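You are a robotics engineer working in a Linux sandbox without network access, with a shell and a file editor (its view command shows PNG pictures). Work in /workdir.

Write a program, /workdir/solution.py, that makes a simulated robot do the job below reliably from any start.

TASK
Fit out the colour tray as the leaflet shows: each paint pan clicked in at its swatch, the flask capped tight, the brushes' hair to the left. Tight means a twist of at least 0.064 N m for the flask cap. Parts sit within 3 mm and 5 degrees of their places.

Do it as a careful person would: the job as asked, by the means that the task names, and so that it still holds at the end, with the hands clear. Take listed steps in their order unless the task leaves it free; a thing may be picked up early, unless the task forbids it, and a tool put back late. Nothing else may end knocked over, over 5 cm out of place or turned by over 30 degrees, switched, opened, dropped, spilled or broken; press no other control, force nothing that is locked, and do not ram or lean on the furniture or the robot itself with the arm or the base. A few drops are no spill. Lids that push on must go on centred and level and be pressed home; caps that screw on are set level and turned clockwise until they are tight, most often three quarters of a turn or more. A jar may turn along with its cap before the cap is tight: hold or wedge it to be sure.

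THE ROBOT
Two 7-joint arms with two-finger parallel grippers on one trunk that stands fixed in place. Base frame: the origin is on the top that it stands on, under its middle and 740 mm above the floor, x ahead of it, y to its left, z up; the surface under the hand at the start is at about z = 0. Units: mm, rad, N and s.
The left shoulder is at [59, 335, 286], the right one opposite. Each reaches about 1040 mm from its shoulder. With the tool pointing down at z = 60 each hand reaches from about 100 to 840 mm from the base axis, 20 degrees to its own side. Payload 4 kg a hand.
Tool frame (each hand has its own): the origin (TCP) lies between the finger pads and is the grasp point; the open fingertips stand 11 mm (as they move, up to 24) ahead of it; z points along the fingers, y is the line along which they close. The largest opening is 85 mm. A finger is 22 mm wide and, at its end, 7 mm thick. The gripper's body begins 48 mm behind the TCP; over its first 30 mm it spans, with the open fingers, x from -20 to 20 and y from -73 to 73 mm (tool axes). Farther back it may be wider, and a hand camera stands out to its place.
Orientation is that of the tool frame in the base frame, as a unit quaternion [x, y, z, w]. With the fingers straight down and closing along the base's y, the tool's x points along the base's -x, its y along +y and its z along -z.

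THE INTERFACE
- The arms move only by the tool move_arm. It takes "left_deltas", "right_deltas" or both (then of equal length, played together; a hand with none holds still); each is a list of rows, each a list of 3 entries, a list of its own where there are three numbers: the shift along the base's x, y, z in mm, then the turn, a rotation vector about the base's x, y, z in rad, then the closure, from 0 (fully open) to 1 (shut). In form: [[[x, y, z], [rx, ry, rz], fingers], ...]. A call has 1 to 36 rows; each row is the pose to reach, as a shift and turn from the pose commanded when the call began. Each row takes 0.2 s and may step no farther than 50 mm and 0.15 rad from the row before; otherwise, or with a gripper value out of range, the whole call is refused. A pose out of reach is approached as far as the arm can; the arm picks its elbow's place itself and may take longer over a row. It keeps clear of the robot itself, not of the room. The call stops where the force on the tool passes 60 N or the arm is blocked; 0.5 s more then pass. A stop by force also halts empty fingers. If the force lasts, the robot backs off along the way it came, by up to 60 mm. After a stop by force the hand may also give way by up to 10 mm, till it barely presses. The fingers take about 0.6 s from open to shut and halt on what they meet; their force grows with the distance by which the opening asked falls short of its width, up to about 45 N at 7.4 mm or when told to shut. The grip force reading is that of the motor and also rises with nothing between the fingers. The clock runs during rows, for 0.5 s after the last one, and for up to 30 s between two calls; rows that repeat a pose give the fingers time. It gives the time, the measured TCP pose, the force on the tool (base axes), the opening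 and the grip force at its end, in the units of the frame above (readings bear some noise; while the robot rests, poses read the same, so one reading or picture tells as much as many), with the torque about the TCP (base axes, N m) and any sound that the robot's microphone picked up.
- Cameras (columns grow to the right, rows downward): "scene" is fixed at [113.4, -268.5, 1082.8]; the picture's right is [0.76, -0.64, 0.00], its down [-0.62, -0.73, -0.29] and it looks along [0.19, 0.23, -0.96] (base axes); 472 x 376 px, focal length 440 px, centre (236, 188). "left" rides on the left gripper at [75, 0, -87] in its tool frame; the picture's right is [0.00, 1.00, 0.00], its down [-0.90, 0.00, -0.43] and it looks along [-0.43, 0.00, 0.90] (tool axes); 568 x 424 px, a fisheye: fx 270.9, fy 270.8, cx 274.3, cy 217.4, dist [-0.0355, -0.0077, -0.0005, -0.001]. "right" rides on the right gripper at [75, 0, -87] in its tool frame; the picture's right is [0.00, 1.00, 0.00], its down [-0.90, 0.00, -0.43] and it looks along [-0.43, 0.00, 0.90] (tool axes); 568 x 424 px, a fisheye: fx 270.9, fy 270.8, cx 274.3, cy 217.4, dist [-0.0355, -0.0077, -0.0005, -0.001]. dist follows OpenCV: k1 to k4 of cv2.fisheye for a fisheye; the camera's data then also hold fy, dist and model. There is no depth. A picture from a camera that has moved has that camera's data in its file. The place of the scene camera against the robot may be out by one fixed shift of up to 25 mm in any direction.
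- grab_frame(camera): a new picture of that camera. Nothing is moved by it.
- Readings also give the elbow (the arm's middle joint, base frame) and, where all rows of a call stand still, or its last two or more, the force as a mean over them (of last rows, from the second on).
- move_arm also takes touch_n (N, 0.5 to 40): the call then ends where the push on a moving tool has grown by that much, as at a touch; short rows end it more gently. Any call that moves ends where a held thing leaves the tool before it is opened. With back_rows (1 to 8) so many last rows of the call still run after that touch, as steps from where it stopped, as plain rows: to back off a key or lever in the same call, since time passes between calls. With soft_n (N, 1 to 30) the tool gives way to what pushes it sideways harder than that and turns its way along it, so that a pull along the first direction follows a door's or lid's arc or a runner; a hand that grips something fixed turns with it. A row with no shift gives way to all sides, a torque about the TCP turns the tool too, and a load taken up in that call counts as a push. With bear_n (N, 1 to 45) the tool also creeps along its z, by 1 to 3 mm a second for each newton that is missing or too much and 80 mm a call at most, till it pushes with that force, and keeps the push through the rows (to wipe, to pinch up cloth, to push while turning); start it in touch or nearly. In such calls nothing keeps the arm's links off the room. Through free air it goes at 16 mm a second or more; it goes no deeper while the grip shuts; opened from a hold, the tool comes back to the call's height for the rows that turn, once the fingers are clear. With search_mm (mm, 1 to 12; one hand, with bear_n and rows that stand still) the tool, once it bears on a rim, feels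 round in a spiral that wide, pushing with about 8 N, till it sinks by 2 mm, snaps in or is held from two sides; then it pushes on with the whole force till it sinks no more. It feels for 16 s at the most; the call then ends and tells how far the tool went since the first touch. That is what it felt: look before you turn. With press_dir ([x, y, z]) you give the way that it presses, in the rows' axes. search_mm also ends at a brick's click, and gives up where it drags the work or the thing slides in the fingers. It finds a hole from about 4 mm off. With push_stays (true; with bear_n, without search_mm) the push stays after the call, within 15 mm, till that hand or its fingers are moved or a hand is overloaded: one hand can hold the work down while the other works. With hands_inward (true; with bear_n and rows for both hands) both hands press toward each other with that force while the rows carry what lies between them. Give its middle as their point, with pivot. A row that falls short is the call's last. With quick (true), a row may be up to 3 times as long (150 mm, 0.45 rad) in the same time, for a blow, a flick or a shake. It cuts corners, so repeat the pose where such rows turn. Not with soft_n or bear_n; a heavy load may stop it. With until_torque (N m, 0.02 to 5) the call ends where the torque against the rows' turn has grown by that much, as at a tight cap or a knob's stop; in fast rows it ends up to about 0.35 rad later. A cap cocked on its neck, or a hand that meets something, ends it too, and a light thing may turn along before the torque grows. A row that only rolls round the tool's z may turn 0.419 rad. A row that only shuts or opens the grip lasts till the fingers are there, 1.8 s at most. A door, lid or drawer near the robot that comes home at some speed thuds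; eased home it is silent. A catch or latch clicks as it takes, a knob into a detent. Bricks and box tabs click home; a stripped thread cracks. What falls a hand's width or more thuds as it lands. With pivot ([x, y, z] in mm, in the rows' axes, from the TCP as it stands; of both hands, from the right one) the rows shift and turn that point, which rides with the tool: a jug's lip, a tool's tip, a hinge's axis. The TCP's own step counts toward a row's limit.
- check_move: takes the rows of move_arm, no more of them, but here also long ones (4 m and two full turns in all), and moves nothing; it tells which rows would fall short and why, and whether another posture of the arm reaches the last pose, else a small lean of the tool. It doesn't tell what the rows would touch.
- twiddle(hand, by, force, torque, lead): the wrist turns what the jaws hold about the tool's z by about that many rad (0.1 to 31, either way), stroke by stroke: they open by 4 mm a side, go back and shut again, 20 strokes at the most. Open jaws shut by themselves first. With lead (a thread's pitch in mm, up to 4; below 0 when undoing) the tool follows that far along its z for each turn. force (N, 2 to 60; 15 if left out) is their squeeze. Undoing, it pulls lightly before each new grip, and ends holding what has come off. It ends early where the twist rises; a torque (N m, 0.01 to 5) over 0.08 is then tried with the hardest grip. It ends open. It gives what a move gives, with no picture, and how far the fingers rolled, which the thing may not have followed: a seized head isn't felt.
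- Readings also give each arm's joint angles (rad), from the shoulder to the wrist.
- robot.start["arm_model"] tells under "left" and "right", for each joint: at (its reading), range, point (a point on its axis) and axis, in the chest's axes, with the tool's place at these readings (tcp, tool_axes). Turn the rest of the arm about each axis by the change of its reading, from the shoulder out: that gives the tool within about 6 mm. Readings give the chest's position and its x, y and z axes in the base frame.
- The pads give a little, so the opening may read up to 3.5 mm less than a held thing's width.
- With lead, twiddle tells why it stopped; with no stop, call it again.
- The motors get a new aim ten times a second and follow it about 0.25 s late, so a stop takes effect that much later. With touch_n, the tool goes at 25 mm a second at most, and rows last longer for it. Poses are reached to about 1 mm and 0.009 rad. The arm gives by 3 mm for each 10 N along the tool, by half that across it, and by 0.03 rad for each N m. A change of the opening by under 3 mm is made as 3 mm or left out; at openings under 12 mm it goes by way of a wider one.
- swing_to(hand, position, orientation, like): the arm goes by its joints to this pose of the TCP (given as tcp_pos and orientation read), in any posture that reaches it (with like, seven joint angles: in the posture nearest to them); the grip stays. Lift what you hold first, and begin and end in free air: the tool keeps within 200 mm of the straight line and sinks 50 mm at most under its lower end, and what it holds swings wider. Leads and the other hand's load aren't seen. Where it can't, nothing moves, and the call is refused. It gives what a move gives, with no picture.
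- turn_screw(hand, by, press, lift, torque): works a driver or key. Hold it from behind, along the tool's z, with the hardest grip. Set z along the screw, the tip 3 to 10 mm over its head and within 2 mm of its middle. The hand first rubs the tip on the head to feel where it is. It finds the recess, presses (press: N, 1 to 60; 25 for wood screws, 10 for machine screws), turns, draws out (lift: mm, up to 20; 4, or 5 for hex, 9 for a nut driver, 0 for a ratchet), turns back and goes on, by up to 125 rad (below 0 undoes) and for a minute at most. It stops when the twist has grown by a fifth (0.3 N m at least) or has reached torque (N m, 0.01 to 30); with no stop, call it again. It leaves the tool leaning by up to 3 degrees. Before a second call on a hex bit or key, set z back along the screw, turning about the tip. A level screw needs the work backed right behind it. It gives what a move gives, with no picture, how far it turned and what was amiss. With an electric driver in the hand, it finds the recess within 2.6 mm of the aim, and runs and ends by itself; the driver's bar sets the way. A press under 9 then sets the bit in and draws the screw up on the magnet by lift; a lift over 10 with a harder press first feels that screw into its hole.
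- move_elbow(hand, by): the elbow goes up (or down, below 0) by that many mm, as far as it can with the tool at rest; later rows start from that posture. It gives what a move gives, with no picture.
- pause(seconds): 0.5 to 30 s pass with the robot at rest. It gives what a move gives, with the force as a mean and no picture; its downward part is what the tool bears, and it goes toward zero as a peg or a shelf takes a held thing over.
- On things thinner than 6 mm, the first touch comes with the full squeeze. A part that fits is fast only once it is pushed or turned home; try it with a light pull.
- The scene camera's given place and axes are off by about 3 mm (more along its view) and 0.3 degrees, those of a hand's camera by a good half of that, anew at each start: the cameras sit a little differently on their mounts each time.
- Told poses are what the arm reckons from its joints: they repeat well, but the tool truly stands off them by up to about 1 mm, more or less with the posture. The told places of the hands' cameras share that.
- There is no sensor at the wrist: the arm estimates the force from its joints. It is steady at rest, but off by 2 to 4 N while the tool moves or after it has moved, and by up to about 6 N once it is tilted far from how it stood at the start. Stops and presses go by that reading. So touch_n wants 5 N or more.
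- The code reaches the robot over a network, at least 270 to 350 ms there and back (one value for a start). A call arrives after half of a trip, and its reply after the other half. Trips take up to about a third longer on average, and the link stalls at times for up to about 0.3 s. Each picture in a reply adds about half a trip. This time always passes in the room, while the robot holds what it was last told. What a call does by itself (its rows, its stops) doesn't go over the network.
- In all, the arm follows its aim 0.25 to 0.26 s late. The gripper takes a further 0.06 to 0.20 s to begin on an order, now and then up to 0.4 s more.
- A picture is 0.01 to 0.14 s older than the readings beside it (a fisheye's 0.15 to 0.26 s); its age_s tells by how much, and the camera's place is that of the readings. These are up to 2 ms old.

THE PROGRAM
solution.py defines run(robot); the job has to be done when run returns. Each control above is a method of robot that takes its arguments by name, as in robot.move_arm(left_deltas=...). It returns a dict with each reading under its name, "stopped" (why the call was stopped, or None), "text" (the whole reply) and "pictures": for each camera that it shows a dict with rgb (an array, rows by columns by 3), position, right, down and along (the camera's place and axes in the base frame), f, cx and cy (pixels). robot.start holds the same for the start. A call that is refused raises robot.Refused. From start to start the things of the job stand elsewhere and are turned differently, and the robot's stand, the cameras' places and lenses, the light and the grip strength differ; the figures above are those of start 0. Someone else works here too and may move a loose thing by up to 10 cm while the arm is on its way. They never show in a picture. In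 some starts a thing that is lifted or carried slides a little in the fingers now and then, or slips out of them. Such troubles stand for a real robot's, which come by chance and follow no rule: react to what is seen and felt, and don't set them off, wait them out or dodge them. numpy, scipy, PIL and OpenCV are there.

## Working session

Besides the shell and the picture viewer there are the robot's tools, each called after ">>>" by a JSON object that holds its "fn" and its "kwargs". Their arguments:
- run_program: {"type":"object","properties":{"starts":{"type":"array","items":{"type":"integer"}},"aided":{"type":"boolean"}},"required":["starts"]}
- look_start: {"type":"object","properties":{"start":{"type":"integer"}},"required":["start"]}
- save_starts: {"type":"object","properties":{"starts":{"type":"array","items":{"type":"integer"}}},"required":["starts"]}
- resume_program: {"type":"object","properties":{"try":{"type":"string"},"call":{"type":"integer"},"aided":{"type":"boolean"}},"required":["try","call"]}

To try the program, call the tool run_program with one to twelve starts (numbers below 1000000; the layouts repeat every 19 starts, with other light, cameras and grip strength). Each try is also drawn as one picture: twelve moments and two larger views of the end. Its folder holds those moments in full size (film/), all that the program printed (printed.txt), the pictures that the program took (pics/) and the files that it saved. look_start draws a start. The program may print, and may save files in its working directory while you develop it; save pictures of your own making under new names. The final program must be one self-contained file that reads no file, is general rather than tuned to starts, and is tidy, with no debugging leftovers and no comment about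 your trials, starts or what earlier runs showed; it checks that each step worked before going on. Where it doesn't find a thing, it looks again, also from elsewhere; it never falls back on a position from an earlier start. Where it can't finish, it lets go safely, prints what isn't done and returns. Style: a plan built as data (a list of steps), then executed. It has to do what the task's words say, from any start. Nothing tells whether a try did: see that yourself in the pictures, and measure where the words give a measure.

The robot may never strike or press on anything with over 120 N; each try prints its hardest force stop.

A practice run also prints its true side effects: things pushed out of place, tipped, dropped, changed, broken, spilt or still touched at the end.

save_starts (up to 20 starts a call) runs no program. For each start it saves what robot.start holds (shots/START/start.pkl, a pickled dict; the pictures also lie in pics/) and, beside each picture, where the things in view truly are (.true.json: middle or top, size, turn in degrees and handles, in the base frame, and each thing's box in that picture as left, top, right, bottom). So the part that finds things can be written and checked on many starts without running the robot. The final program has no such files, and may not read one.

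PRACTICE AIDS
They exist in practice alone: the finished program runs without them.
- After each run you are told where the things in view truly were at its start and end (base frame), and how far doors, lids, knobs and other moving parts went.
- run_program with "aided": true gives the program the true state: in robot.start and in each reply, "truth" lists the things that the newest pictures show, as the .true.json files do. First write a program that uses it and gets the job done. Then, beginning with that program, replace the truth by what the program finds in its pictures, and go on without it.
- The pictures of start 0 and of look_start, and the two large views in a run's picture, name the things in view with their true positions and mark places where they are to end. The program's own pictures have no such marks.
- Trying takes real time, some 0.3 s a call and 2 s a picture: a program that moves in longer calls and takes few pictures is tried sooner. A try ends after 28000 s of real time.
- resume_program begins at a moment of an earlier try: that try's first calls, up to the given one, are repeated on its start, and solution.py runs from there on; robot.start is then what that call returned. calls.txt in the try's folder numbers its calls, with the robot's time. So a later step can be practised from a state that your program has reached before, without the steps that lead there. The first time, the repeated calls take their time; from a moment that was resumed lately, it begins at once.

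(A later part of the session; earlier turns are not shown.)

```bash
cd /workdir; cat src/f_bench.py
```

```text
# ---------------------------------------------------------------- what is known of the table

@dataclass
class Block:
    """An upright box or cylinder that the hands keep clear of."""
    pose: Pose
    size: tuple
    height: float

    def gaps(self, balls):
        points = self.pose.inverse().at(balls[:, :3])
        across = np.hypot(points[:, :1], points[:, 1:2]) if len(self.size) == 1 else np.abs(points[:, :2])
        beyond = np.column_stack([across, np.abs(points[:, 2] - self.height / 2)]) - np.append(self.size, self.height) / 2
        return np.linalg.norm(np.maximum(beyond, 0), axis=1) + np.minimum(beyond.max(1), 0) - balls[:, 3]


def least_gaps(blocks, balls):
    return np.min([block.gaps(balls) for block in blocks], axis=0)


def with_radius(points, radius):
    return np.column_stack([points, np.broadcast_to(radius, len(points))])


def heights(blocks, points, radius):
    """For each point, the top of the tallest block within the radius, as seen from above."""
    return np.max([(block.gaps(with_radius(points * [1, 1, 0] + block.pose.place[2] * UP, radius)) < 0)
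                   * (block.pose.place[2] + block.height) for block in blocks], axis=0)


def tallest(blocks, poses, radius):
    return heights(blocks, np.array([pose.place for pose in poses]), radius).max()


def blocks_of(sightings):
    return [Block(one.pose, one.kind.size, one.kind.top) for one in sightings]


ROBOT = [Block(Pose.flat(0, 0, 0, 0), (104,), 110), Block(Pose.flat(0, 0, 0, 0), (28,), 1100),
         Block(Pose.flat(0, 0, 90, 0), (150, 56), 22),
         Block(Pose.flat(60, 330, 0, 0), (100,), 340), Block(Pose.flat(60, -330, 0, 0), (100,), 340)]


PARKING = (400, 480)    # radius and height at which a hand waits, straight ahead of its shoulder
UPRIGHT = (310, 520)    # the same for the place where the upper arm stands upright


def parked(outward):
    """The room that an arm takes up while it waits."""
    return [Block(Pose.flat(60 + PARKING[0], 330 * outward, PARKING[1] - 20, 0), (160,), 400),
            Block(Pose.flat(90, 330 * outward, 280, 0), (180,), 500)]


class Chart:
    """Where the table is bare, and where leaflets, walls or other large things stand."""
    STEP, CORNER = 5.0, np.array([-400.0, -900.0])

    def __init__(self, views, blocks):
        """The blocks are the things of the job; their places count as bare."""
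        cells = self.CORNER + self.STEP * np.moveaxis(np.indices((260, 360)), 0, 2)
        points, votes = np.dstack([cells, np.zeros(cells.shape[:2])]), 0
        for view in views:
            pixels, distance = view.pixels(points), np.linalg.norm(points - view.place, axis=2)
            colours = view.sample(pixels) / view.grey
            light, spread = colours.max(2), np.ptp(colours, axis=2)
            tests = np.array([(spread < np.where(light < 0.85, 0.21, 0.13) * light) & (light > 0.3) & (light < 1.3),
                              spread > 0.33 * light])
            votes = votes + (2 * tests - 1) * view.shows(pixels) * (distance < 750) / distance ** 2
        grey, coloured = votes > 0
        known = least_gaps(blocks + ROBOT, with_radius(points.reshape(-1, 3) + 12 * UP, 14)).reshape(grey.shape) < 0
        _, labels = cv2.connectedComponents(self.wide_parts(grey | known, 25).astype(np.uint8), connectivity=4)
        bare = ~self.wide_parts(labels != np.bincount(labels[known]).argmax(), 15)
        behind = cells[:, 0, 0] < 0
        free = bare | (self.distances(self.wide_parts(~bare, 130)) < -30)
        free[behind] |= free[behind.sum()]
        solid = self.wide_parts(coloured & ~bare & (cells[..., 0] > 60), 15)
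        self.to_doubt, self.to_clutter, self.to_tall = map(self.distances, (bare, ~solid, free))

    def wide_parts(self, mask, width):
        disc = cv2.getStructuringElement(cv2.MORPH_ELLIPSE, (int(width / self.STEP) | 1,) * 2)
        return cv2.morphologyEx(mask.astype(np.uint8), cv2.MORPH_OPEN, disc) > 0

    def distances(self, mask):
        """To the edge of the mask; below 0 outside it."""
        inner, outer = (cv2.distanceTransform(side.astype(np.uint8), cv2.DIST_L2, 5) for side in (mask, ~mask))
        return self.STEP * (inner - outer)

    def read(self, grid, points):
        cells = np.clip(np.rint((points[:, :2] - self.CORNER) / self.STEP).astype(int), 0, np.array(grid.shape) - 1)
        return grid[cells[:, 0], cells[:, 1]]

    def room(self, points):
        """How far the bare table reaches round each point."""
        return self.read(self.to_doubt, points)

    def gaps(self, balls):
        """To the tall things, of which those ahead lean back, and to clutter, which is taken to be a hand high."""
        back = np.clip(0.55 * balls[:, 2:3], 0, 150) * unit(0)
        tall = np.maximum(self.read(self.to_tall, balls), self.read(self.to_tall, balls[:, :3] - back))
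        clutter = np.maximum(self.read(self.to_clutter, balls), balls[:, 2] - 105)
        return tall - balls[:, 3] + np.maximum(0, balls[:, 2] - 380), clutter - balls[:, 3]


class Bench:
    def __init__(self):
        self.tray, self.chart, self.plan, self.sightings = None, None, [], []

    @property
    def filled(self):
        return [step.well for step in self.plan if step.done]

    def home(self, step):
        return self.tray * Pose.flat(*step.well, step.level, 0)

    def follow_tray(self, view):
        """Updates the tray's pose from a picture; tells whether it was seen."""
        fit = refit_tray(view, self.tray, self.filled) if self.tray else None
        if fit is None or fit.share < 0.75:
            fit = clearest((fit, find_tray(view, self.filled)))
        if fit is None or fit.share < 0.6:
            return False
        self.tray = Pose.flat(*fit.pose.place[:2], 0, fit.pose.yaw)
        return True

    def read_swatches(self, views):
        """The paints in the order of the pans' wells."""
        palette, costs = np.array([tint_of(*colour) for colour in PAINTS.values()]), 0.05 * (1 - np.eye(12))
        for cost, swatch in zip(costs, SWATCHES):
            points = self.tray.at(patch(PLATE, (14, 4), swatch))
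            colours = [np.median(view.colours(points), 0) / view.grey for view in views if view.covers(points)]
            if colours:
                cost += ((palette - tint_of(*hsv(np.median(colours, 0)))) ** 2).sum(1)
        return [list(PAINTS)[k] for k in linear_sum_assignment(costs)[1]]

    def off_limits(self, place):
        on_tray = (np.abs(self.tray.inverse().at(place)[:2]) < np.array(TRAY) / 2).all()
        return on_tray or not -100 < place[0] < 680

    def take_in(self, views):
        """Adds the loose things that these pictures show, and lets the pictures vote on all known ones."""
        kinds = {step.kind for step in self.plan if not step.done} - {BRUSH}
        found = [one for view in views for one in find_parts(view, kinds, self.off_limits)]
        found += [one for view in views for one in find_brushes(view) if not self.off_limits(one.pose.place)]
        for one in sorted(found, key=lambda one: one.distance):
            twin = next((other for other in self.sightings if one.repeats(other)), None)
            if twin:
                twin.score = max(twin.score, one.score)
            else:
                self.sightings.append(one)
        for one, view in itertools.product(self.sightings, views):
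            one.put_to_vote(view)

    def likeliest_fallen(self, step, views, place):
        """The step's part as pictures from several sides show it near a place, however it lies, or None."""
        def known(points):
            to_clutter, to_tall = (self.chart.read(grid, points) for grid in (self.chart.to_clutter, self.chart.to_tall))
            return np.maximum(heights(blocks, points, 2), 100 * ((to_clutter < 0) | (to_tall < -20)))

        def merit(one):
            like_a_well = any(apart(one.pose.place, self.tray.at([*well, 0])) < 5 for well in WELLS)
            like_another = any(apart(one.pose.place, place) < reach for place, reach in taken)
            return one.score - 0.25 * like_a_well - like_another - (0 if one.kind.turned else step.off_colour(one))

        others = [one for other, one in self.things().items() if other is not step]
        blocks = self.tray_blocks() + ROBOT + blocks_of(others)
        taken = [(self.home(other).place, 22) for other in self.plan if other.done and other.kind is CUP]
        taken += [(one.pose.place, 0.4 * min(one.kind.size)) for one in others]
        for view in views:
            table = view.colours(self.tray.at(outline(0, np.add(TRAY, 60), spacing=10)[:, :3]))
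            view.grey = np.median(table, 0) + 1 if len(table) > 20 else view.grey
        found = find_fallen(views, place, step.kinds, known)
        return max((one for one in found if merit(one) > 0.56), key=merit, default=None)

    def ways_of_resting(self, step, views, pose):
        """Good sightings of the step's part as it may rest on the table near this pose."""
        if step.kind is BRUSH:
            found = [sight(view, BRUSH, pose, (12, 12, 3)) for view in views[:2]]
        else:
            found = [sight_any_way(view, kind, pose.place) for kind in step.kinds for view in views[:2]]
        found = list(filter(None, found))
        for one, view in itertools.product(found, views):
            one.put_to_vote(view)
        found += [one for one in self.sightings if one.kind is step.kind and apart(one.pose.place, pose.place) < 5]
        return [one for one in found if one.quality > 0.68]

    def take_in_fallen(self, step, views, place):
        """Adds the step's part: as one that rests on the table in some way if it does, or else roughly."""
        fallen = self.likeliest_fallen(step, views, place)
        if fallen is None:
            return
        fallen.votes = [1.0] * 4
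        best = fallen.boxed()
        if best.pose.place[2] < 6 and not self.off_limits(best.pose.place):
            pose = Pose.flat(*best.pose.place[:2], 0, best.pose.yaw)
            level = fallen.pose.place[2] < 4 and fallen.pose.turn.apply(UP)[2] > 0.99
            best = max(self.ways_of_resting(step, views, pose), default=replace(fallen, pose=pose) if level else best,
                       key=lambda one: one.quality + 0.15 * (one.kind is step.kind))
        if step.colour and best.kind is not step.kind:
            best.tint = tint_of(*step.colour)
        self.sightings = [one for one in self.sightings if apart(one.pose.place, best.pose.place) > 15] + [best]

    def draw_chart(self, views):
        self.chart = Chart(views, self.tray_blocks() + blocks_of(one for one in self.things().values() if one.support > 1))

    def forget(self, thing):
        self.sightings = [one for one in self.sightings if not one.overlaps(thing)]

    def spots(self):
        """The sightings in groups that lie at one place, so that only one of each group can be true."""
        groups = []
        for one in sorted(self.sightings, key=lambda one: -one.quality):
            group = next((group for group in groups if one.overlaps(group[0])), None)
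            if group:
                group.append(one)
            elif one.quality > 0.4:
                groups.append([one])
        return groups

    def things(self):
        """For the steps still to do, the sightings that suit them best, all taken together."""
        steps, spots = [step for step in self.plan if not step.done], self.spots()
        choices = [[max(spot, key=step.likeness) for spot in spots] for step in steps]
        worth = np.full((len(steps), len(spots) + len(steps)), 0.5)
        for row, step, choice in zip(worth, steps, choices):
            row[:len(spots)] = [step.likeness(one) for one in choice]
        return {steps[i]: choices[i][j] for i, j in zip(*linear_sum_assignment(-worth)) if j < len(spots)}

    def tray_blocks(self):
        blocks = [Block(self.tray, TRAY, PLATE)]
        blocks += [Block(self.tray * Pose.flat(x, -64, 0, 0), (8, 50), RAIL_TOP) for x in RAILS]
        return blocks + [Block(self.home(step), step.kind.size, step.kind.top) for step in self.plan if step.done]

    def blocks(self, but=None):
        loose = [spot[0] for spot in self.spots() if spot[0].quality > 0.55 and not (but and spot[0].overlaps(but))]
        return self.tray_blocks() + blocks_of(loose)

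    def risk(self, arm, pose, hand):
        """How near the arm comes to the robot itself and to the room; the hand's balls are in the base frame."""
        balls = np.vstack([hand, arm.other_balls(pose)])
        to_robot = least_gaps(ROBOT + parked(-arm.outward), balls).min()
        to_tall, to_clutter = (gaps.min() for gaps in self.chart.gaps(balls)) if self.chart else (99, 99)
        return (0.1 * max(0, 30 - to_robot) + 2 * max(0, -to_robot) + 0.2 * max(0, 10 - to_clutter)
                + 0.015 * max(0, 60 - to_tall) + 0.05 * max(0, 25 - to_tall) + 0.4 * max(0, -to_tall)
                + 0.08 * max(0, abs(arm.skew(pose)) / DEG - 35) + 0.1 * max(0, 8 - arm.stoop(pose) / DEG))

    def awkwardness(self, arm, pose, opening, blocks):
        """How ill a tool pose suits the arm and the room round it; infinite where it can't be taken."""
        if not arm.reaches(pose):
            return math.inf
        hand, span = hand_balls(pose, opening), np.linalg.norm(arm.wrist(pose))
        near = [block for block in blocks if apart(block.pose.place, pose.place) < 160 + max(block.size) / 2]
        to_things = least_gaps(near, hand).min() if near else 99
        cost = (self.risk(arm, pose, hand) + 0.4 * max(0, 4 - to_things) + (8 - 3 * to_things) * (to_things < 0)
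                + 0.02 * max(0, span - 560) + 0.2 * max(0, 255 - span))
        return cost if cost < 35 else math.inf

    def safe_route(self, arm, goal, height, opening, then=()):
        """The poses of a way to the goal that keeps clear and that the arm can follow, or None."""
        def risks_by(vias):
            """The risks at even steps along the way."""
            polars = [first]
            for a, b in itertools.pairwise([first, *vias, last]):
                polars += list(np.linspace(a, b, int(np.abs((b - a) * [1, a[0], 1, 100, HAND]).max() / 45) + 2)[1:])
            return [self.risk(arm, pose, hand_balls(pose, opening)) for pose in map(arm.from_polar, polars)]

        def cost(vias):
            risks = risks_by(vias)
            return max(risks) + 0.25 * sum(risks) + 0.09 * len(risks) + 0.3 * len(vias)

        def ways():
            risks = risks_by(())
            if sum(risks) < 2 * (risks[0] + risks[-1]) + 1 and max(risks) < max(risks[0], risks[-1]) + 0.5:
                yield ()
            yield from sorted([(), *arm.detours(first, last)], key=cost)[:4]

        first, last = arm.ends(goal, height)
        routes = (arm.route(goal, height, vias) for vias in ways())
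        return next((route for route in routes if arm.can_follow([*route, *then])), None)
```

```bash
cd /workdir; sed -n 1,300p src/g_job.py
```

```text
# ---------------------------------------------------------------- seating a held part

TIGHT = 0.064    # N m
PITCH = 2.5      # of the cap's thread


class Flaw(Exception):
    """A part has been left at its place, but not as it should be."""


def lower_in(arm, goal, force):
    """Lines up over the goal and goes down till the part touches."""
    arm.move([goal.moved(10 * UP), goal.moved(-3 * UP)], touch_n=force)


def above(arm, goal):
    return arm.pose.place[2] - goal.place[2]


def feel_round(arm, force):
    """For a part that has come down on the rim."""
    arm.move([arm.pose] * 3, bear_n=force, search_mm=3.5)


def press(arm, force):
    arm.move([arm.pose.moved(-40 * UP)], touch_n=force)


def lay_in(arm, goal):
    """For a part that drops into its well or notch."""
    lower_in(arm, goal, 7)
    for _ in range(2):
        if 1.6 < above(arm, goal) < 7:
            feel_round(arm, 10)
    if above(arm, goal) > 1.6:
        return False
    arm.let_go()
    return True


def click_in(arm, goal):
    """For a pan. If it doesn't snap in while it is held, the fingertips press it home."""
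    arm.clicked = False
    lower_in(arm, goal, 8)
    if 2.8 < above(arm, goal) < 7 and not arm.clicked:
        feel_round(arm, 20)
    if not arm.clicked:
        if above(arm, goal) > 2.8:
            return False
        press(arm, 18)
    arm.let_go()
    for force in (20, 32):
        if not arm.clicked:
            arm.grip(12)
            press(arm, force)
            arm.rise(20)
    if not arm.clicked:
        raise Flaw('it lies in its well, but no click was heard')
    return True


def twist_held(arm):
    """Turns the cap on a little with a firm grip, and measures the twist as the torque that goes on opening."""
    opening, slack = arm.opening, arm.reading('moment')[2]
    arm.grip(CAP.size[0] - 8)
    for _ in range(4):
        arm.move([arm.pose.moved(spin=-0.1 * UP)] * 2)
        if arm.reading('moment')[2] - slack > 2.5 * TIGHT:
            break
    loaded = arm.reading('moment')[2]
    arm.grip(opening)
    return loaded - arm.reading('moment')[2]


def twiddle(arm, by, **options):
    arm.reply = arm.robot.twiddle(hand=arm.side, by=by, force=25, **options)
    arm.opening = arm.width
    return abs(float(re.search(r'fingers rolled: (\S+)', arm.reply['text'])[1]))


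def screw_on(arm, goal):
    """For the cap. One that jams at once or never comes tight is undone again."""
    lower_in(arm, goal, 6)
    if above(arm, goal) > 6.5:
        feel_round(arm, 8)
    if above(arm, goal) > 6.5:
        return False
    rolled = 0.0
    for _ in range(3):
        rolled += twiddle(arm, 13, torque=2 * TIGHT, lead=PITCH)
        if arm.reply['stopped'] and twist_held(arm) > 1.5 * TIGHT:
            if rolled < 2.5:
                break
            arm.let_go()
            return True
    twiddle(arm, -min(rolled + 2, 13), lead=-PITCH)
    arm.grip(CAP.size[0] - 8)
    return False


# ---------------------------------------------------------------- the plan

@dataclass(eq=False)
class Step:
    name: str
    kind: Kind
    well: tuple          # where on the tray it belongs
    level: float         # the height of its foot there
    seat: object         # the function that seats it
    colour: tuple = None
    needs: str = None    # a step without which it can't be taken
    done: bool = False   # whether the part is at its place
    fault: str = 'not begun'

    @property
    def kinds(self):
        return [self.kind] + [kind for kind in TIPPED if kind.name == self.kind.name]

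    def off_colour(self, sighting):
        return 0.8 * math.tanh(5 * ((sighting.tint - tint_of(*self.colour)) ** 2).sum()) if self.colour else 0.0

    def likeness(self, sighting):
        return sighting.quality - self.off_colour(sighting) if sighting.kind.name == self.kind.name else 0.0


def make_plan(paints):
    """The leaflet's steps, in its order."""
    return [*(Step(f'{paint} pan', PAN, well, FLOOR, click_in, PAINTS[paint]) for paint, well in zip(paints, PAN_WELLS)),
            Step('eraser', ERASER, (62, 2), FLOOR, lay_in),
            Step('mixing tile', TILE, (94, -60), FLOOR, lay_in),
            Step('back cup', CUP, (122, 60), FLOOR, lay_in),
            Step('front cup', CUP, (122, 2), FLOOR, lay_in),
            Step('flask', FLASK, (62, 60), FLOOR, lay_in),
            Step('flask cap', CAP, (62, 60), FLOOR + FLASK.height, screw_on, needs='flask'),
            Step('red brush', BRUSH, (-54, -50), NOTCH, lay_in, (4, 0.62, 1)),
            Step('blue brush', BRUSH, (-54, -78), NOTCH, lay_in, (219, 0.58, 1))]


# Bearing toward the middle, radius, height, roll and lean of the poses from which a hand looks the table over.
LOOKOUTS = [(-10, 240, 240, 35, 0), (-10, 240, 240, 70, -10), (40, 300, 190, 70, 25), (50, 300, 190, 105, 0),
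            (10, 300, 240, 180, 10)]
MORE_LOOKOUTS = [(5, 390, 240, 35, 5), (10, 250, 190, 35, 25), (70, 260, 190, 35, 25), (40, 420, 240, 35, 0),
                 (80, 240, 200, 105, 0), (0, 330, 200, 270, 10), (0, 240, 200, 90, -15), (20, 400, 220, 150, 10)]
TRAVEL = 110.0    # an empty hand's height on its way
DETOUR = 12.0     # the cost of setting a part down on the way, on the scale of Bench.awkwardness


# ---------------------------------------------------------------- doing it

@dataclass(eq=False)
class Hold:
    """A way to grip a part: the tool's pose in the part's axes, and the width that the fingers meet."""
    tool: Pose
    width: float
    lean: float
    final: bool      # whether the part can be seated, or a tipped one turned over, when held like this
    over: Pose = None    # for turning it over: the axes that it then has, in those that it has now
    cost: float = 2.5    # on the scale of Bench.awkwardness

    @property
    def opening(self):
        return self.width + 13


def turning_holds(kind):
    """Leaning grips from which the hand can swing the part over its foot's edge, till it settles by itself."""
    length, width = kind.size[0], kind.size[-1]
    across = about_z(math.pi / 2 if abs(kind.turned.size[-1] - width) > 5 else 0)
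    hinge = Pose(np.array([-length / 2, 0, 0]), Rot.from_rotvec([0, 74 * DEG, 0]))
    over = hinge * Pose(np.array([-kind.height / 2, 0, 0]), across)
    for yaw, lean in ((0, 42), (0, 36), (180, -32), (180, -38)):
        turn = tool_turn(yaw * DEG, lean * DEG)
        ahead = turn.apply(UP)
        tips = np.maximum(kind.height / 2 * UP + 6 * ahead, [1.5 - length / 2 - 11 * ahead[2], 0, 1.5 - 11 * ahead[0]])
        for way in range(kind.symmetry):
            spin = Pose.flat(0, 0, 0, 2 * math.pi * way / kind.symmetry)
            yield Hold(spin * Pose(tips - fingertips(width) * ahead, turn), width, lean * DEG, True, spin * over)


@functools.cache
def holds(kind):
    """Upright grips in the part's middle and, for awkward places, leaning ones and ones with half of the pads."""
    found = list(turning_holds(kind)) if kind.turned else []
    others = [(degrees * DEG, 0) for degrees in (-8, -16, -23, -30, -36, -42)] + [(0, -9), (0, 9)]
    for lean, aside in [(0, 0)] + ([] if kind is BRUSH else others):
        for quarters in np.arange(0, 4, 0.25 if kind.round else 2 if kind.turned is FLASK else 1):
            width = kind.size[0 if kind.round or quarters % 2 else 1]
            turn = tool_turn(quarters * math.pi / 2, lean)
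            tips = max(kind.tips, 1.5 + 11 * math.sin(-lean)) if lean else kind.tips
            final = not (lean or aside or kind.turned) and width == kind.size[-1]
            if width < 65:
                tool = Pose(tips * UP + turn.apply([aside, 0, -fingertips(width)]), turn)
                found.append(Hold(tool, width, lean, final, cost=4 * abs(lean) + 0.4 * abs(aside)))
    return found


class Job:
    def __init__(self, robot):
        self.arms = [Arm(robot, 'right'), Arm(robot, 'left')]
        self.arm = self.arms[1]      # the one at work; the other one is parked
        self.bench = Bench()
        self.hold = None             # how it holds a part, if it does
        self.held = None             # that part's pose in the tool's axes
        self.taken = None            # the sighting of that part where it was taken
        self.mishaps = {}            # where the last one with such a part was, by its kind and colour
        self.lookouts = []           # those from which no hand has looked since the last mishap
        self.unseen = None           # where the last close look showed nothing

    def route_to(self, goal, height, opening, then=()):
        if self.arm.twisted:
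            self.park()
        self.arm.mind_elbow()
        return self.bench.safe_route(self.arm, goal, height, opening, then)

    def park(self):
        """Takes the hand up and out of the way, where there is room to untwist the arm."""
        arm = self.arm
        roll = arm.outward * np.clip(math.degrees(arm.polar(arm.pose)[3]), 25, 335)
        goal = arm.station(0, *(UPRIGHT if arm.twisted else PARKING), roll, 0)
        if np.linalg.norm(goal.place - arm.pose.place) > 10:
            arm.mind_elbow()
            arm.travel(self.bench.safe_route(arm, goal, TRAVEL + 40, arm.opening) or arm.route(goal, 300))
        if arm.twisted and arm.pose.place[2] > 300:
            arm.swing_to(arm.station(0, *PARKING, roll, 0))

    def switch_to(self, arm):
        if arm is not self.arm:
            self.park()
            self.arm = arm

    def look_from(self, arm, lookout):
        """A list of the one view from there, or an empty one if the hand can't go there."""
        self.switch_to(arm)
        route = self.route_to(arm.station(*lookout), TRAVEL + 40, OPEN)
        if route is None:
            return []
        arm.travel(route, OPEN)
        return [arm.look()]

    def survey(self):
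        """Looks the table over with both hands, sets their cameras right by the tray, and makes the plan."""
        bench, everything = self.bench, []
        for arm in self.arms:
            views, seen = [], []
            for lookout in LOOKOUTS + MORE_LOOKOUTS:
                views += self.look_from(arm, lookout)
                if views and lookout[0] > 0 and bench.follow_tray(views[-1]):
                    fits = [(view, refit_tray(view, bench.tray, ())) for view in views]
                    seen = [(view, fit) for view, fit in fits if fit and fit.share > 0.75]
                if len(views) >= len(LOOKOUTS) and len(seen) >= 2:
                    break
            if seen:
                arm.mount, bench.tray = calibrate(*zip(*seen))
            for view in views:
                view.set_mount(arm.mount)
            everything += views
        if bench.tray is None:
            raise Mishap('the tray was not found')
        bench.plan = make_plan(bench.read_swatches(everything))
        bench.take_in(everything)
        bench.draw_chart(everything)

    def look_at(self, place, offset):
        """A list of the one view of a place from over it, so far to one side, or an empty one."""
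        arm, eye, ways = self.arm, place * [1, 1, 0] + offset + 260 * UP, []
        for spin, spare in itertools.product(np.radians(range(-135, 181, 45)), np.radians([-12, 0, 12])):
            yaw = yaw_and_lean(arm.pose.turn)[0] + spin
            turn = tool_turn(yaw, 4 * DEG + spare + math.atan2(unit(yaw) @ offset, eye[2]))
            pose = Pose(eye - turn.apply(CAMERA), turn)
            roll = abs(arm.polar(pose)[3] - arm.polar(arm.pose)[3])
            ways.append((self.bench.awkwardness(arm, pose, OPEN, []) + roll + 8 * abs(spare), pose))
        for cost, pose in sorted(ways, key=lambda way: way[0])[:4]:
            route = self.route_to(pose, TRAVEL, OPEN) if cost < 15 else None
            if route:
                arm.travel(route, OPEN)
                return [arm.look()]
        return []

    def search(self, step, place):
        """Looks at a place from all sides for the step's part, which may have tipped over or lie on something."""
        views = []
        for arm in sorted(self.arms, key=lambda arm: apart(arm.shoulder, place) - 250 * (arm is self.arm)):
            if len(views) < 4:
                self.switch_to(arm)
                for offset in (0 * UP, *(80 * unit(degrees * DEG) for degrees in range(45, 360, 90))):
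                    views += self.look_at(place, offset)
        if views:
            self.bench.follow_tray(views[0])
            self.bench.take_in(views)
            self.bench.take_in_fallen(step, views, place)

    def places_to_search(self, step):
        """At the last mishap with such a part, and round about."""
        middle = self.mishaps.get((step.kind, step.colour))
        places = [] if middle is None else [middle, *(middle + 170 * unit(k * math.pi / 3) for k in range(6))]
        return [place for place in places if self.bench.chart.room(place[None])[0] > -40]

    def renew_lookouts(self):
        self.lookouts = [(arm, lookout) for arm in self.arms for lookout in MORE_LOOKOUTS + LOOKOUTS
                         if self.bench.awkwardness(arm, arm.station(*lookout), OPEN, []) < 6]
```

```bash
cd /workdir; sed -n 300,600p src/g_job.py
```

```text
                         if self.bench.awkwardness(arm, arm.station(*lookout), OPEN, []) < 6]

    def locate(self, step):
        """The step's part; if it is missing or in doubt, the hands look for it from elsewhere."""
        places, checks = self.places_to_search(step), 3
        while True:
            thing = self.bench.things().get(step)
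            if thing and not (thing.doubtful and checks and self.lookouts):
                return thing
            if thing:
                checks -= 1
                self.lookouts.sort(key=lambda way: apart(way[0].station(*way[1]).at([75, 0, 220]), thing.pose.place))
            elif places:
                self.search(step, places.pop(0))
                continue
            elif self.lookouts:
                self.lookouts.sort(key=lambda way: way[0] is not self.arm)
            else:
                raise Mishap('it was not found')
            self.bench.take_in(self.look_from(*self.lookouts.pop(0)))

    def ways_home(self, arm, step, blocks):
        """The final holds that the arm can take at the step's well, each with its cost."""
        home, ways = self.bench.home(step), []
        for hold in filter(lambda hold: hold.final, holds(step.kind)):
            tool = home * hold.tool
            cost = self.bench.awkwardness(arm, tool, hold.width + 11, blocks)
            if cost < math.inf:
                ways.append((cost + 0.02 * apart(tool.at([75, 0, 0]), self.bench.tray.place), hold))
        return ways

    def ranked(self, ways, arm, step, hold, start):
        """Those of the ways home that suit a part which is held like this and comes from that pose, best first."""
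        roll, home = arm.polar(start)[3], self.bench.home(step)
        return sorted(((cost + 0.3 * abs(arm.polar(home * way.tool)[3] - roll), way) for cost, way in ways
                       if hold.final and (step.kind is not BRUSH or way is hold)), key=lambda row: row[0])

    def ways_to_take(self, step, pose, blocks, homes, candidates, detour):
        """Rows of cost, arm and hold for taking a part at this pose, and whether it can then go straight home."""
        for arm, ways in homes.items():
            roll = arm.polar(arm.pose)[3]
            for hold in candidates:
                tool = pose * hold.tool
                cost = self.bench.awkwardness(arm, tool, hold.opening, blocks)
                if cost < math.inf:
                    cost += 0.3 * abs(arm.polar(tool)[3] - roll) + 2 * (arm is not self.arm) + hold.cost
                    if hold.over:
                        yield cost, arm, hold, False
                    else:
                        onward = min((row[0] for row in self.ranked(ways, arm, step, hold, tool)), default=math.inf)
                        yield cost + min(onward, detour), arm, hold, onward < detour

    def choose(self, step, thing, failed, detour):
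        """The hold for taking the part, whether it can then go straight home, and the route to over the part."""
        kind, blocks = thing.kind, self.bench.blocks(but=thing)
        homes = {arm: self.ways_home(arm, step, blocks) for arm in self.arms}
        options = self.ways_to_take(step, thing.pose, blocks, homes, holds(kind), detour)
        for _, arm, hold, direct in sorted(options, key=lambda way: way[0] + 5 * failed.count(way[1:3]))[:40]:
            self.switch_to(arm)
            tool = thing.pose * hold.tool
            clear = max(kind.top + 18, tallest(blocks, [tool], 60) + 8 - thing.pose.place[2])
            route = self.route_to(tool.moved((clear - kind.tips) * UP), TRAVEL, hold.opening, then=[tool])
            if route:
                return hold, direct, route
        self.bench.forget(thing)
        raise Mishap('no hand can take it')

    def look_closely(self, step, thing):
        """The part as it is seen from just over it, or as a search saw it where that look has failed before."""
        bench, proof = self.bench, 0.6 if thing.doubtful else 0.4
        seen = sight(self.arm.look(), thing.kind, thing.pose, (7, 7, 10), proof=proof)
        if seen is None and self.unseen is not None and apart(self.unseen, thing.pose.place) < 6:
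            return thing
        if seen is None:
            self.unseen = thing.pose.place
            raise Mishap('it is not where it was seen')
        seen.votes = [seen.share] * 2
        bench.sightings.append(seen)
        if step.colour and bench.things().get(step) is not seen:
            raise Mishap('from near, this is another one')
        bench.forget(seen)
        return seen

    def pick(self, step, thing, hold):
        self.bench.forget(thing)
        self.taken = thing if thing.rough else self.look_closely(step, thing)
        arm, kind, pose = self.arm, thing.kind, self.taken.pose
        tool = pose * hold.tool
        arm.move([tool.moved(min(kind.top - kind.tips + 6, 30) * UP), tool], touch_n=12)
        if above(arm, tool) > (6 if thing.rough else 2.5):
            raise Mishap('the fingers met something on the way down')
        arm.grip(0.0 if thing.rough else max(0.0, hold.width - 8))
        if thing.rough and arm.width > 5:
            hold = replace(hold, width=arm.width)
        if not -4 < arm.width - hold.width < 1.5:
            arm.grip(hold.opening)
            raise Mishap('the fingers did not close on it')
        landed = pose.inverse() * arm.pose
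        across = hold.tool.turn.apply([0, 1.0, 0])
        self.hold, self.held = hold, Pose(landed.place - (landed.place @ across) * across, hold.tool.turn).inverse()
        arm.load = with_radius(self.held.at(outline(kind.top / 2, kind.size, spacing=40)[:, :3]), kind.top / 2)

    def carry(self, step, goal, level):
        """Carries the part, clear of what is on the way, till it hangs over the goal with its foot at that level.

        Tells whether there was a way.
        """
        arm, tool, blocks = self.arm, goal * self.held.inverse(), self.bench.blocks()
        hang, radius = tool.place[2] - goal.place[2], step.kind.radius + 50 + 120 * abs(self.hold.lean)
        route, height = arm.route(tool, TRAVEL), -1.0
        while route and height < (needed := max(level, tallest(blocks, route, radius) + 12) + 15 * bool(self.hold.over)):
            height = needed
            route = self.route_to(raised(tool, level + hang), height + hang, self.hold.width, then=[tool])
        if route:
            arm.follow(route)
        if not self.holding:
            raise Mishap('it slipped out of the fingers')
        return bool(route)

    @property
    def holding(self):
        return self.hold is not None and abs(self.arm.width - self.hold.width) < 5

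    def check_held(self, view, step):
        """Follows the part if it has slid in the fingers."""
        tool = self.arm.pose
        view.gap = 1.03 * self.hold.width + 1
        freedoms = np.hstack([tool.turn.apply(np.eye(3)[:2]), np.zeros((2, 3))])
        fit = fit_edges(view, step.kind.edges, tool * self.held, np.array([5, 1.5]), freedoms)
        if fit.share > 0.6 and np.linalg.norm(fit.pose.place - (tool * self.held).place) > 2.3:
            self.held = tool.inverse() * fit.pose

    def carry_over_well(self, step):
        arm, bench = self.arm, self.bench
        level = max(block.pose.place[2] + block.height for block in bench.tray_blocks()) + 5
        for _, way in self.ranked(self.ways_home(arm, step, bench.blocks()), arm, step, self.hold, arm.pose):
            self.hold, self.held = way, self.held * Pose(np.zeros(3), self.hold.tool.turn * way.tool.turn.inv())
            if self.carry(step, bench.home(step), level):
                return
        raise Mishap('this hand cannot bring it to its place')

    def bring_home(self, step):
        arm, bench = self.arm, self.bench
        for _ in range(4):
            self.carry_over_well(step)
            expected, view = bench.home(step), arm.look()
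            if not bench.follow_tray(view):
                arm.rise(90)
                if not bench.follow_tray(arm.look()):
                    break
                continue
            self.check_held(view, step)
            home = bench.home(step)
            if apart(home.place, expected.place) < 10 and abs(wrap(home.yaw - expected.yaw)) < 5 * DEG:
                if step.seat(arm, home * self.held.inverse()):
                    return
                arm.rise(15)
        raise Mishap('it could not be seated')

    def free_spots(self, radius, blocks, homes):
        """Rows of cost and place on the bare table, within reach of an arm that can seat the part."""
        chart = self.bench.chart
        spots = np.array([(x, y, 5) for x in range(100, 560, 20) for y in range(-460, 461, 20)], float)

        def stretch(arm, least):
            distance = np.hypot(*(spots - arm.shoulder).T[:2])
            return 0.2 * np.maximum(0, least - distance) + 0.04 * np.maximum(0, distance - 560)

        efforts = {arm: min((cost for cost, _ in ways), default=math.inf) for arm, ways in homes.items()}
        takers = [arm for arm in self.arms if efforts[arm] <= min(efforts.values()) + 4]
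        room = np.minimum(least_gaps(blocks + ROBOT, with_radius(spots, radius)), chart.room(spots) - radius)
        costs = (0.3 * np.maximum(0, 35 - room) + 0.05 * np.maximum(0, 100 - chart.read(chart.to_tall, spots))
                 + np.min([stretch(arm, 275) + 2 * (arm is not self.arm) for arm in takers], axis=0)
                 + stretch(self.arm, 150) + 0.003 * np.linalg.norm(spots - self.arm.pose.place, axis=1))
        found = []
        for k in np.argsort(costs):
            if room[k] > 8 and len(found) < 14 and all(apart(spots[k], other) > 45 for _, other in found):
                found.append((costs[k], spots[k]))
        return found

    def resting_poses(self, step, kind):
        """Poses at which the held part can be set down as that kind, first those with the easiest way on."""
        arm, blocks, rows = self.arm, self.bench.blocks(), []
        roll, final = arm.polar(arm.pose)[3], [hold for hold in holds(kind) if hold.final]
        homes = {taker: self.ways_home(taker, step, blocks) for taker in self.arms}

        def effort(goal):
            tool = goal * self.held.inverse()
            return self.bench.awkwardness(arm, tool, self.hold.opening, blocks) + 0.5 * abs(arm.polar(tool)[3] - roll)

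        for cost, spot in self.free_spots(step.kind.radius + 15 * bool(self.hold.over), blocks, homes):
            goals = sorted((Pose.flat(*spot[:2], 0, yaw) for yaw in np.radians(range(0, 360, 30))), key=effort)
            for goal in goals[:5 if kind.turned or self.hold.over else 1]:
                onward = min((way[0] for way in self.ways_to_take(step, goal, blocks, homes, final, 3 * DETOUR)), default=99)
                rows.append((cost + effort(goal) + onward, goal))
        return [goal for cost, goal in sorted(rows, key=lambda row: row[0]) if cost < math.inf][:25]

    def lay_down(self, level=0.0):
        """Lowers the held part till it stands on what is under it, and lets go."""
        arm = self.arm
        for force in (6, 12):
            gap = (arm.pose * self.held).place[2] - level
            if gap > 3:
                arm.move([arm.pose.moved(-(gap + 3) * UP)], touch_n=force)
        arm.let_go()
        self.hold = None

    def set_down(self, step):
        """Sets the held part on the table, to be taken anew; with a grip meant for it, a quarter turn over."""
        taken, held, over = self.taken, self.held, self.hold.over
        kind = taken.kind.turned if over else taken.kind
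        self.held = held * over if over else held
        goal = next((goal for goal in self.resting_poses(step, kind) if self.carry(step, goal, 20)), None)
        if goal is None:
            kind, goal, self.held = taken.kind, taken.pose, held
            if not self.carry(step, goal, goal.place[2] + 20):
                raise Mishap('there is no room to set it down')
        self.lay_down(goal.place[2])
        if taken.rough or (over and not kind.turned):
            self.search(step, goal.place)
        else:
            self.bench.sightings.append(replace(taken, kind=kind, pose=goal))

    def free_hand(self):
        """Lets go of whatever is in the hand, and lifts it clear."""
        arm = self.arm
        if self.holding:
            self.lay_down()
        elif arm.pose.place[2] < TRAVEL and arm.opening < arm.width - 2:
            arm.let_go()
        self.hold, arm.load = None, NO_LOAD
        arm.move([raised(arm.pose, TRAVEL)])

    def recover(self, step, place):
        """Frees the hand and, unless the part could be set down, searches where it lay or where it was lost."""
        if self.holding:
            self.arm.rise(15)
            with contextlib.suppress(Mishap):
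                return self.set_down(step)
        if self.hold:
            lost = self.arm.pose.at([0, 0, 20])
            place = lost + (place - lost) * 40 / max(40, apart(place, lost))
        self.mishaps[step.kind, step.colour] = place
        self.free_hand()
        self.renew_lookouts()
        self.search(step, place)

    def carry_out(self, step):
        """Gets the step done if it can be done; its fault tells what is left amiss."""
        failed, detour = [], DETOUR
        for _ in range(12):
            thing, hold = self.locate(step), None
            try:
                hold, direct, route = self.choose(step, thing, failed, 0 if thing.rough else detour)
                self.arm.follow(route, hold.opening)
                self.pick(step, thing, hold)
                if direct:
                    self.bring_home(step)
                    self.hold, step.done, step.fault = None, True, None
                    return
                self.set_down(step)
                detour += 0 if hold.over or thing.rough else DETOUR
            except Flaw as flaw:
                self.hold, step.done, step.fault = None, True, str(flaw)
                return
            except Mishap as mishap:
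                step.fault = str(mishap)
                failed.append((self.arm, hold))
                self.recover(step, thing.pose.place)

    def work(self):
        """Goes through the plan, and once more through what is left of it."""
        for _ in range(2):
            self.renew_lookouts()
            for step in self.bench.plan:
                if not step.done and all(other.done for other in self.bench.plan if other.name == step.needs):
                    try:
                        self.carry_out(step)
                    except Mishap as mishap:
                        step.fault = str(mishap)
                        self.free_hand()


def run(robot):
    job = Job(robot)
    for stage in (job.survey, job.work, job.free_hand, job.park):
        try:
            stage()
        except (Mishap, robot.Refused) as trouble:
            print(f'Stopped: {trouble}')
    if not job.bench.plan:
        print('Not done: the whole job')
    for step in job.bench.plan:
        if step.fault:
            print(f'Not done: {step.name} ({step.fault})')
```

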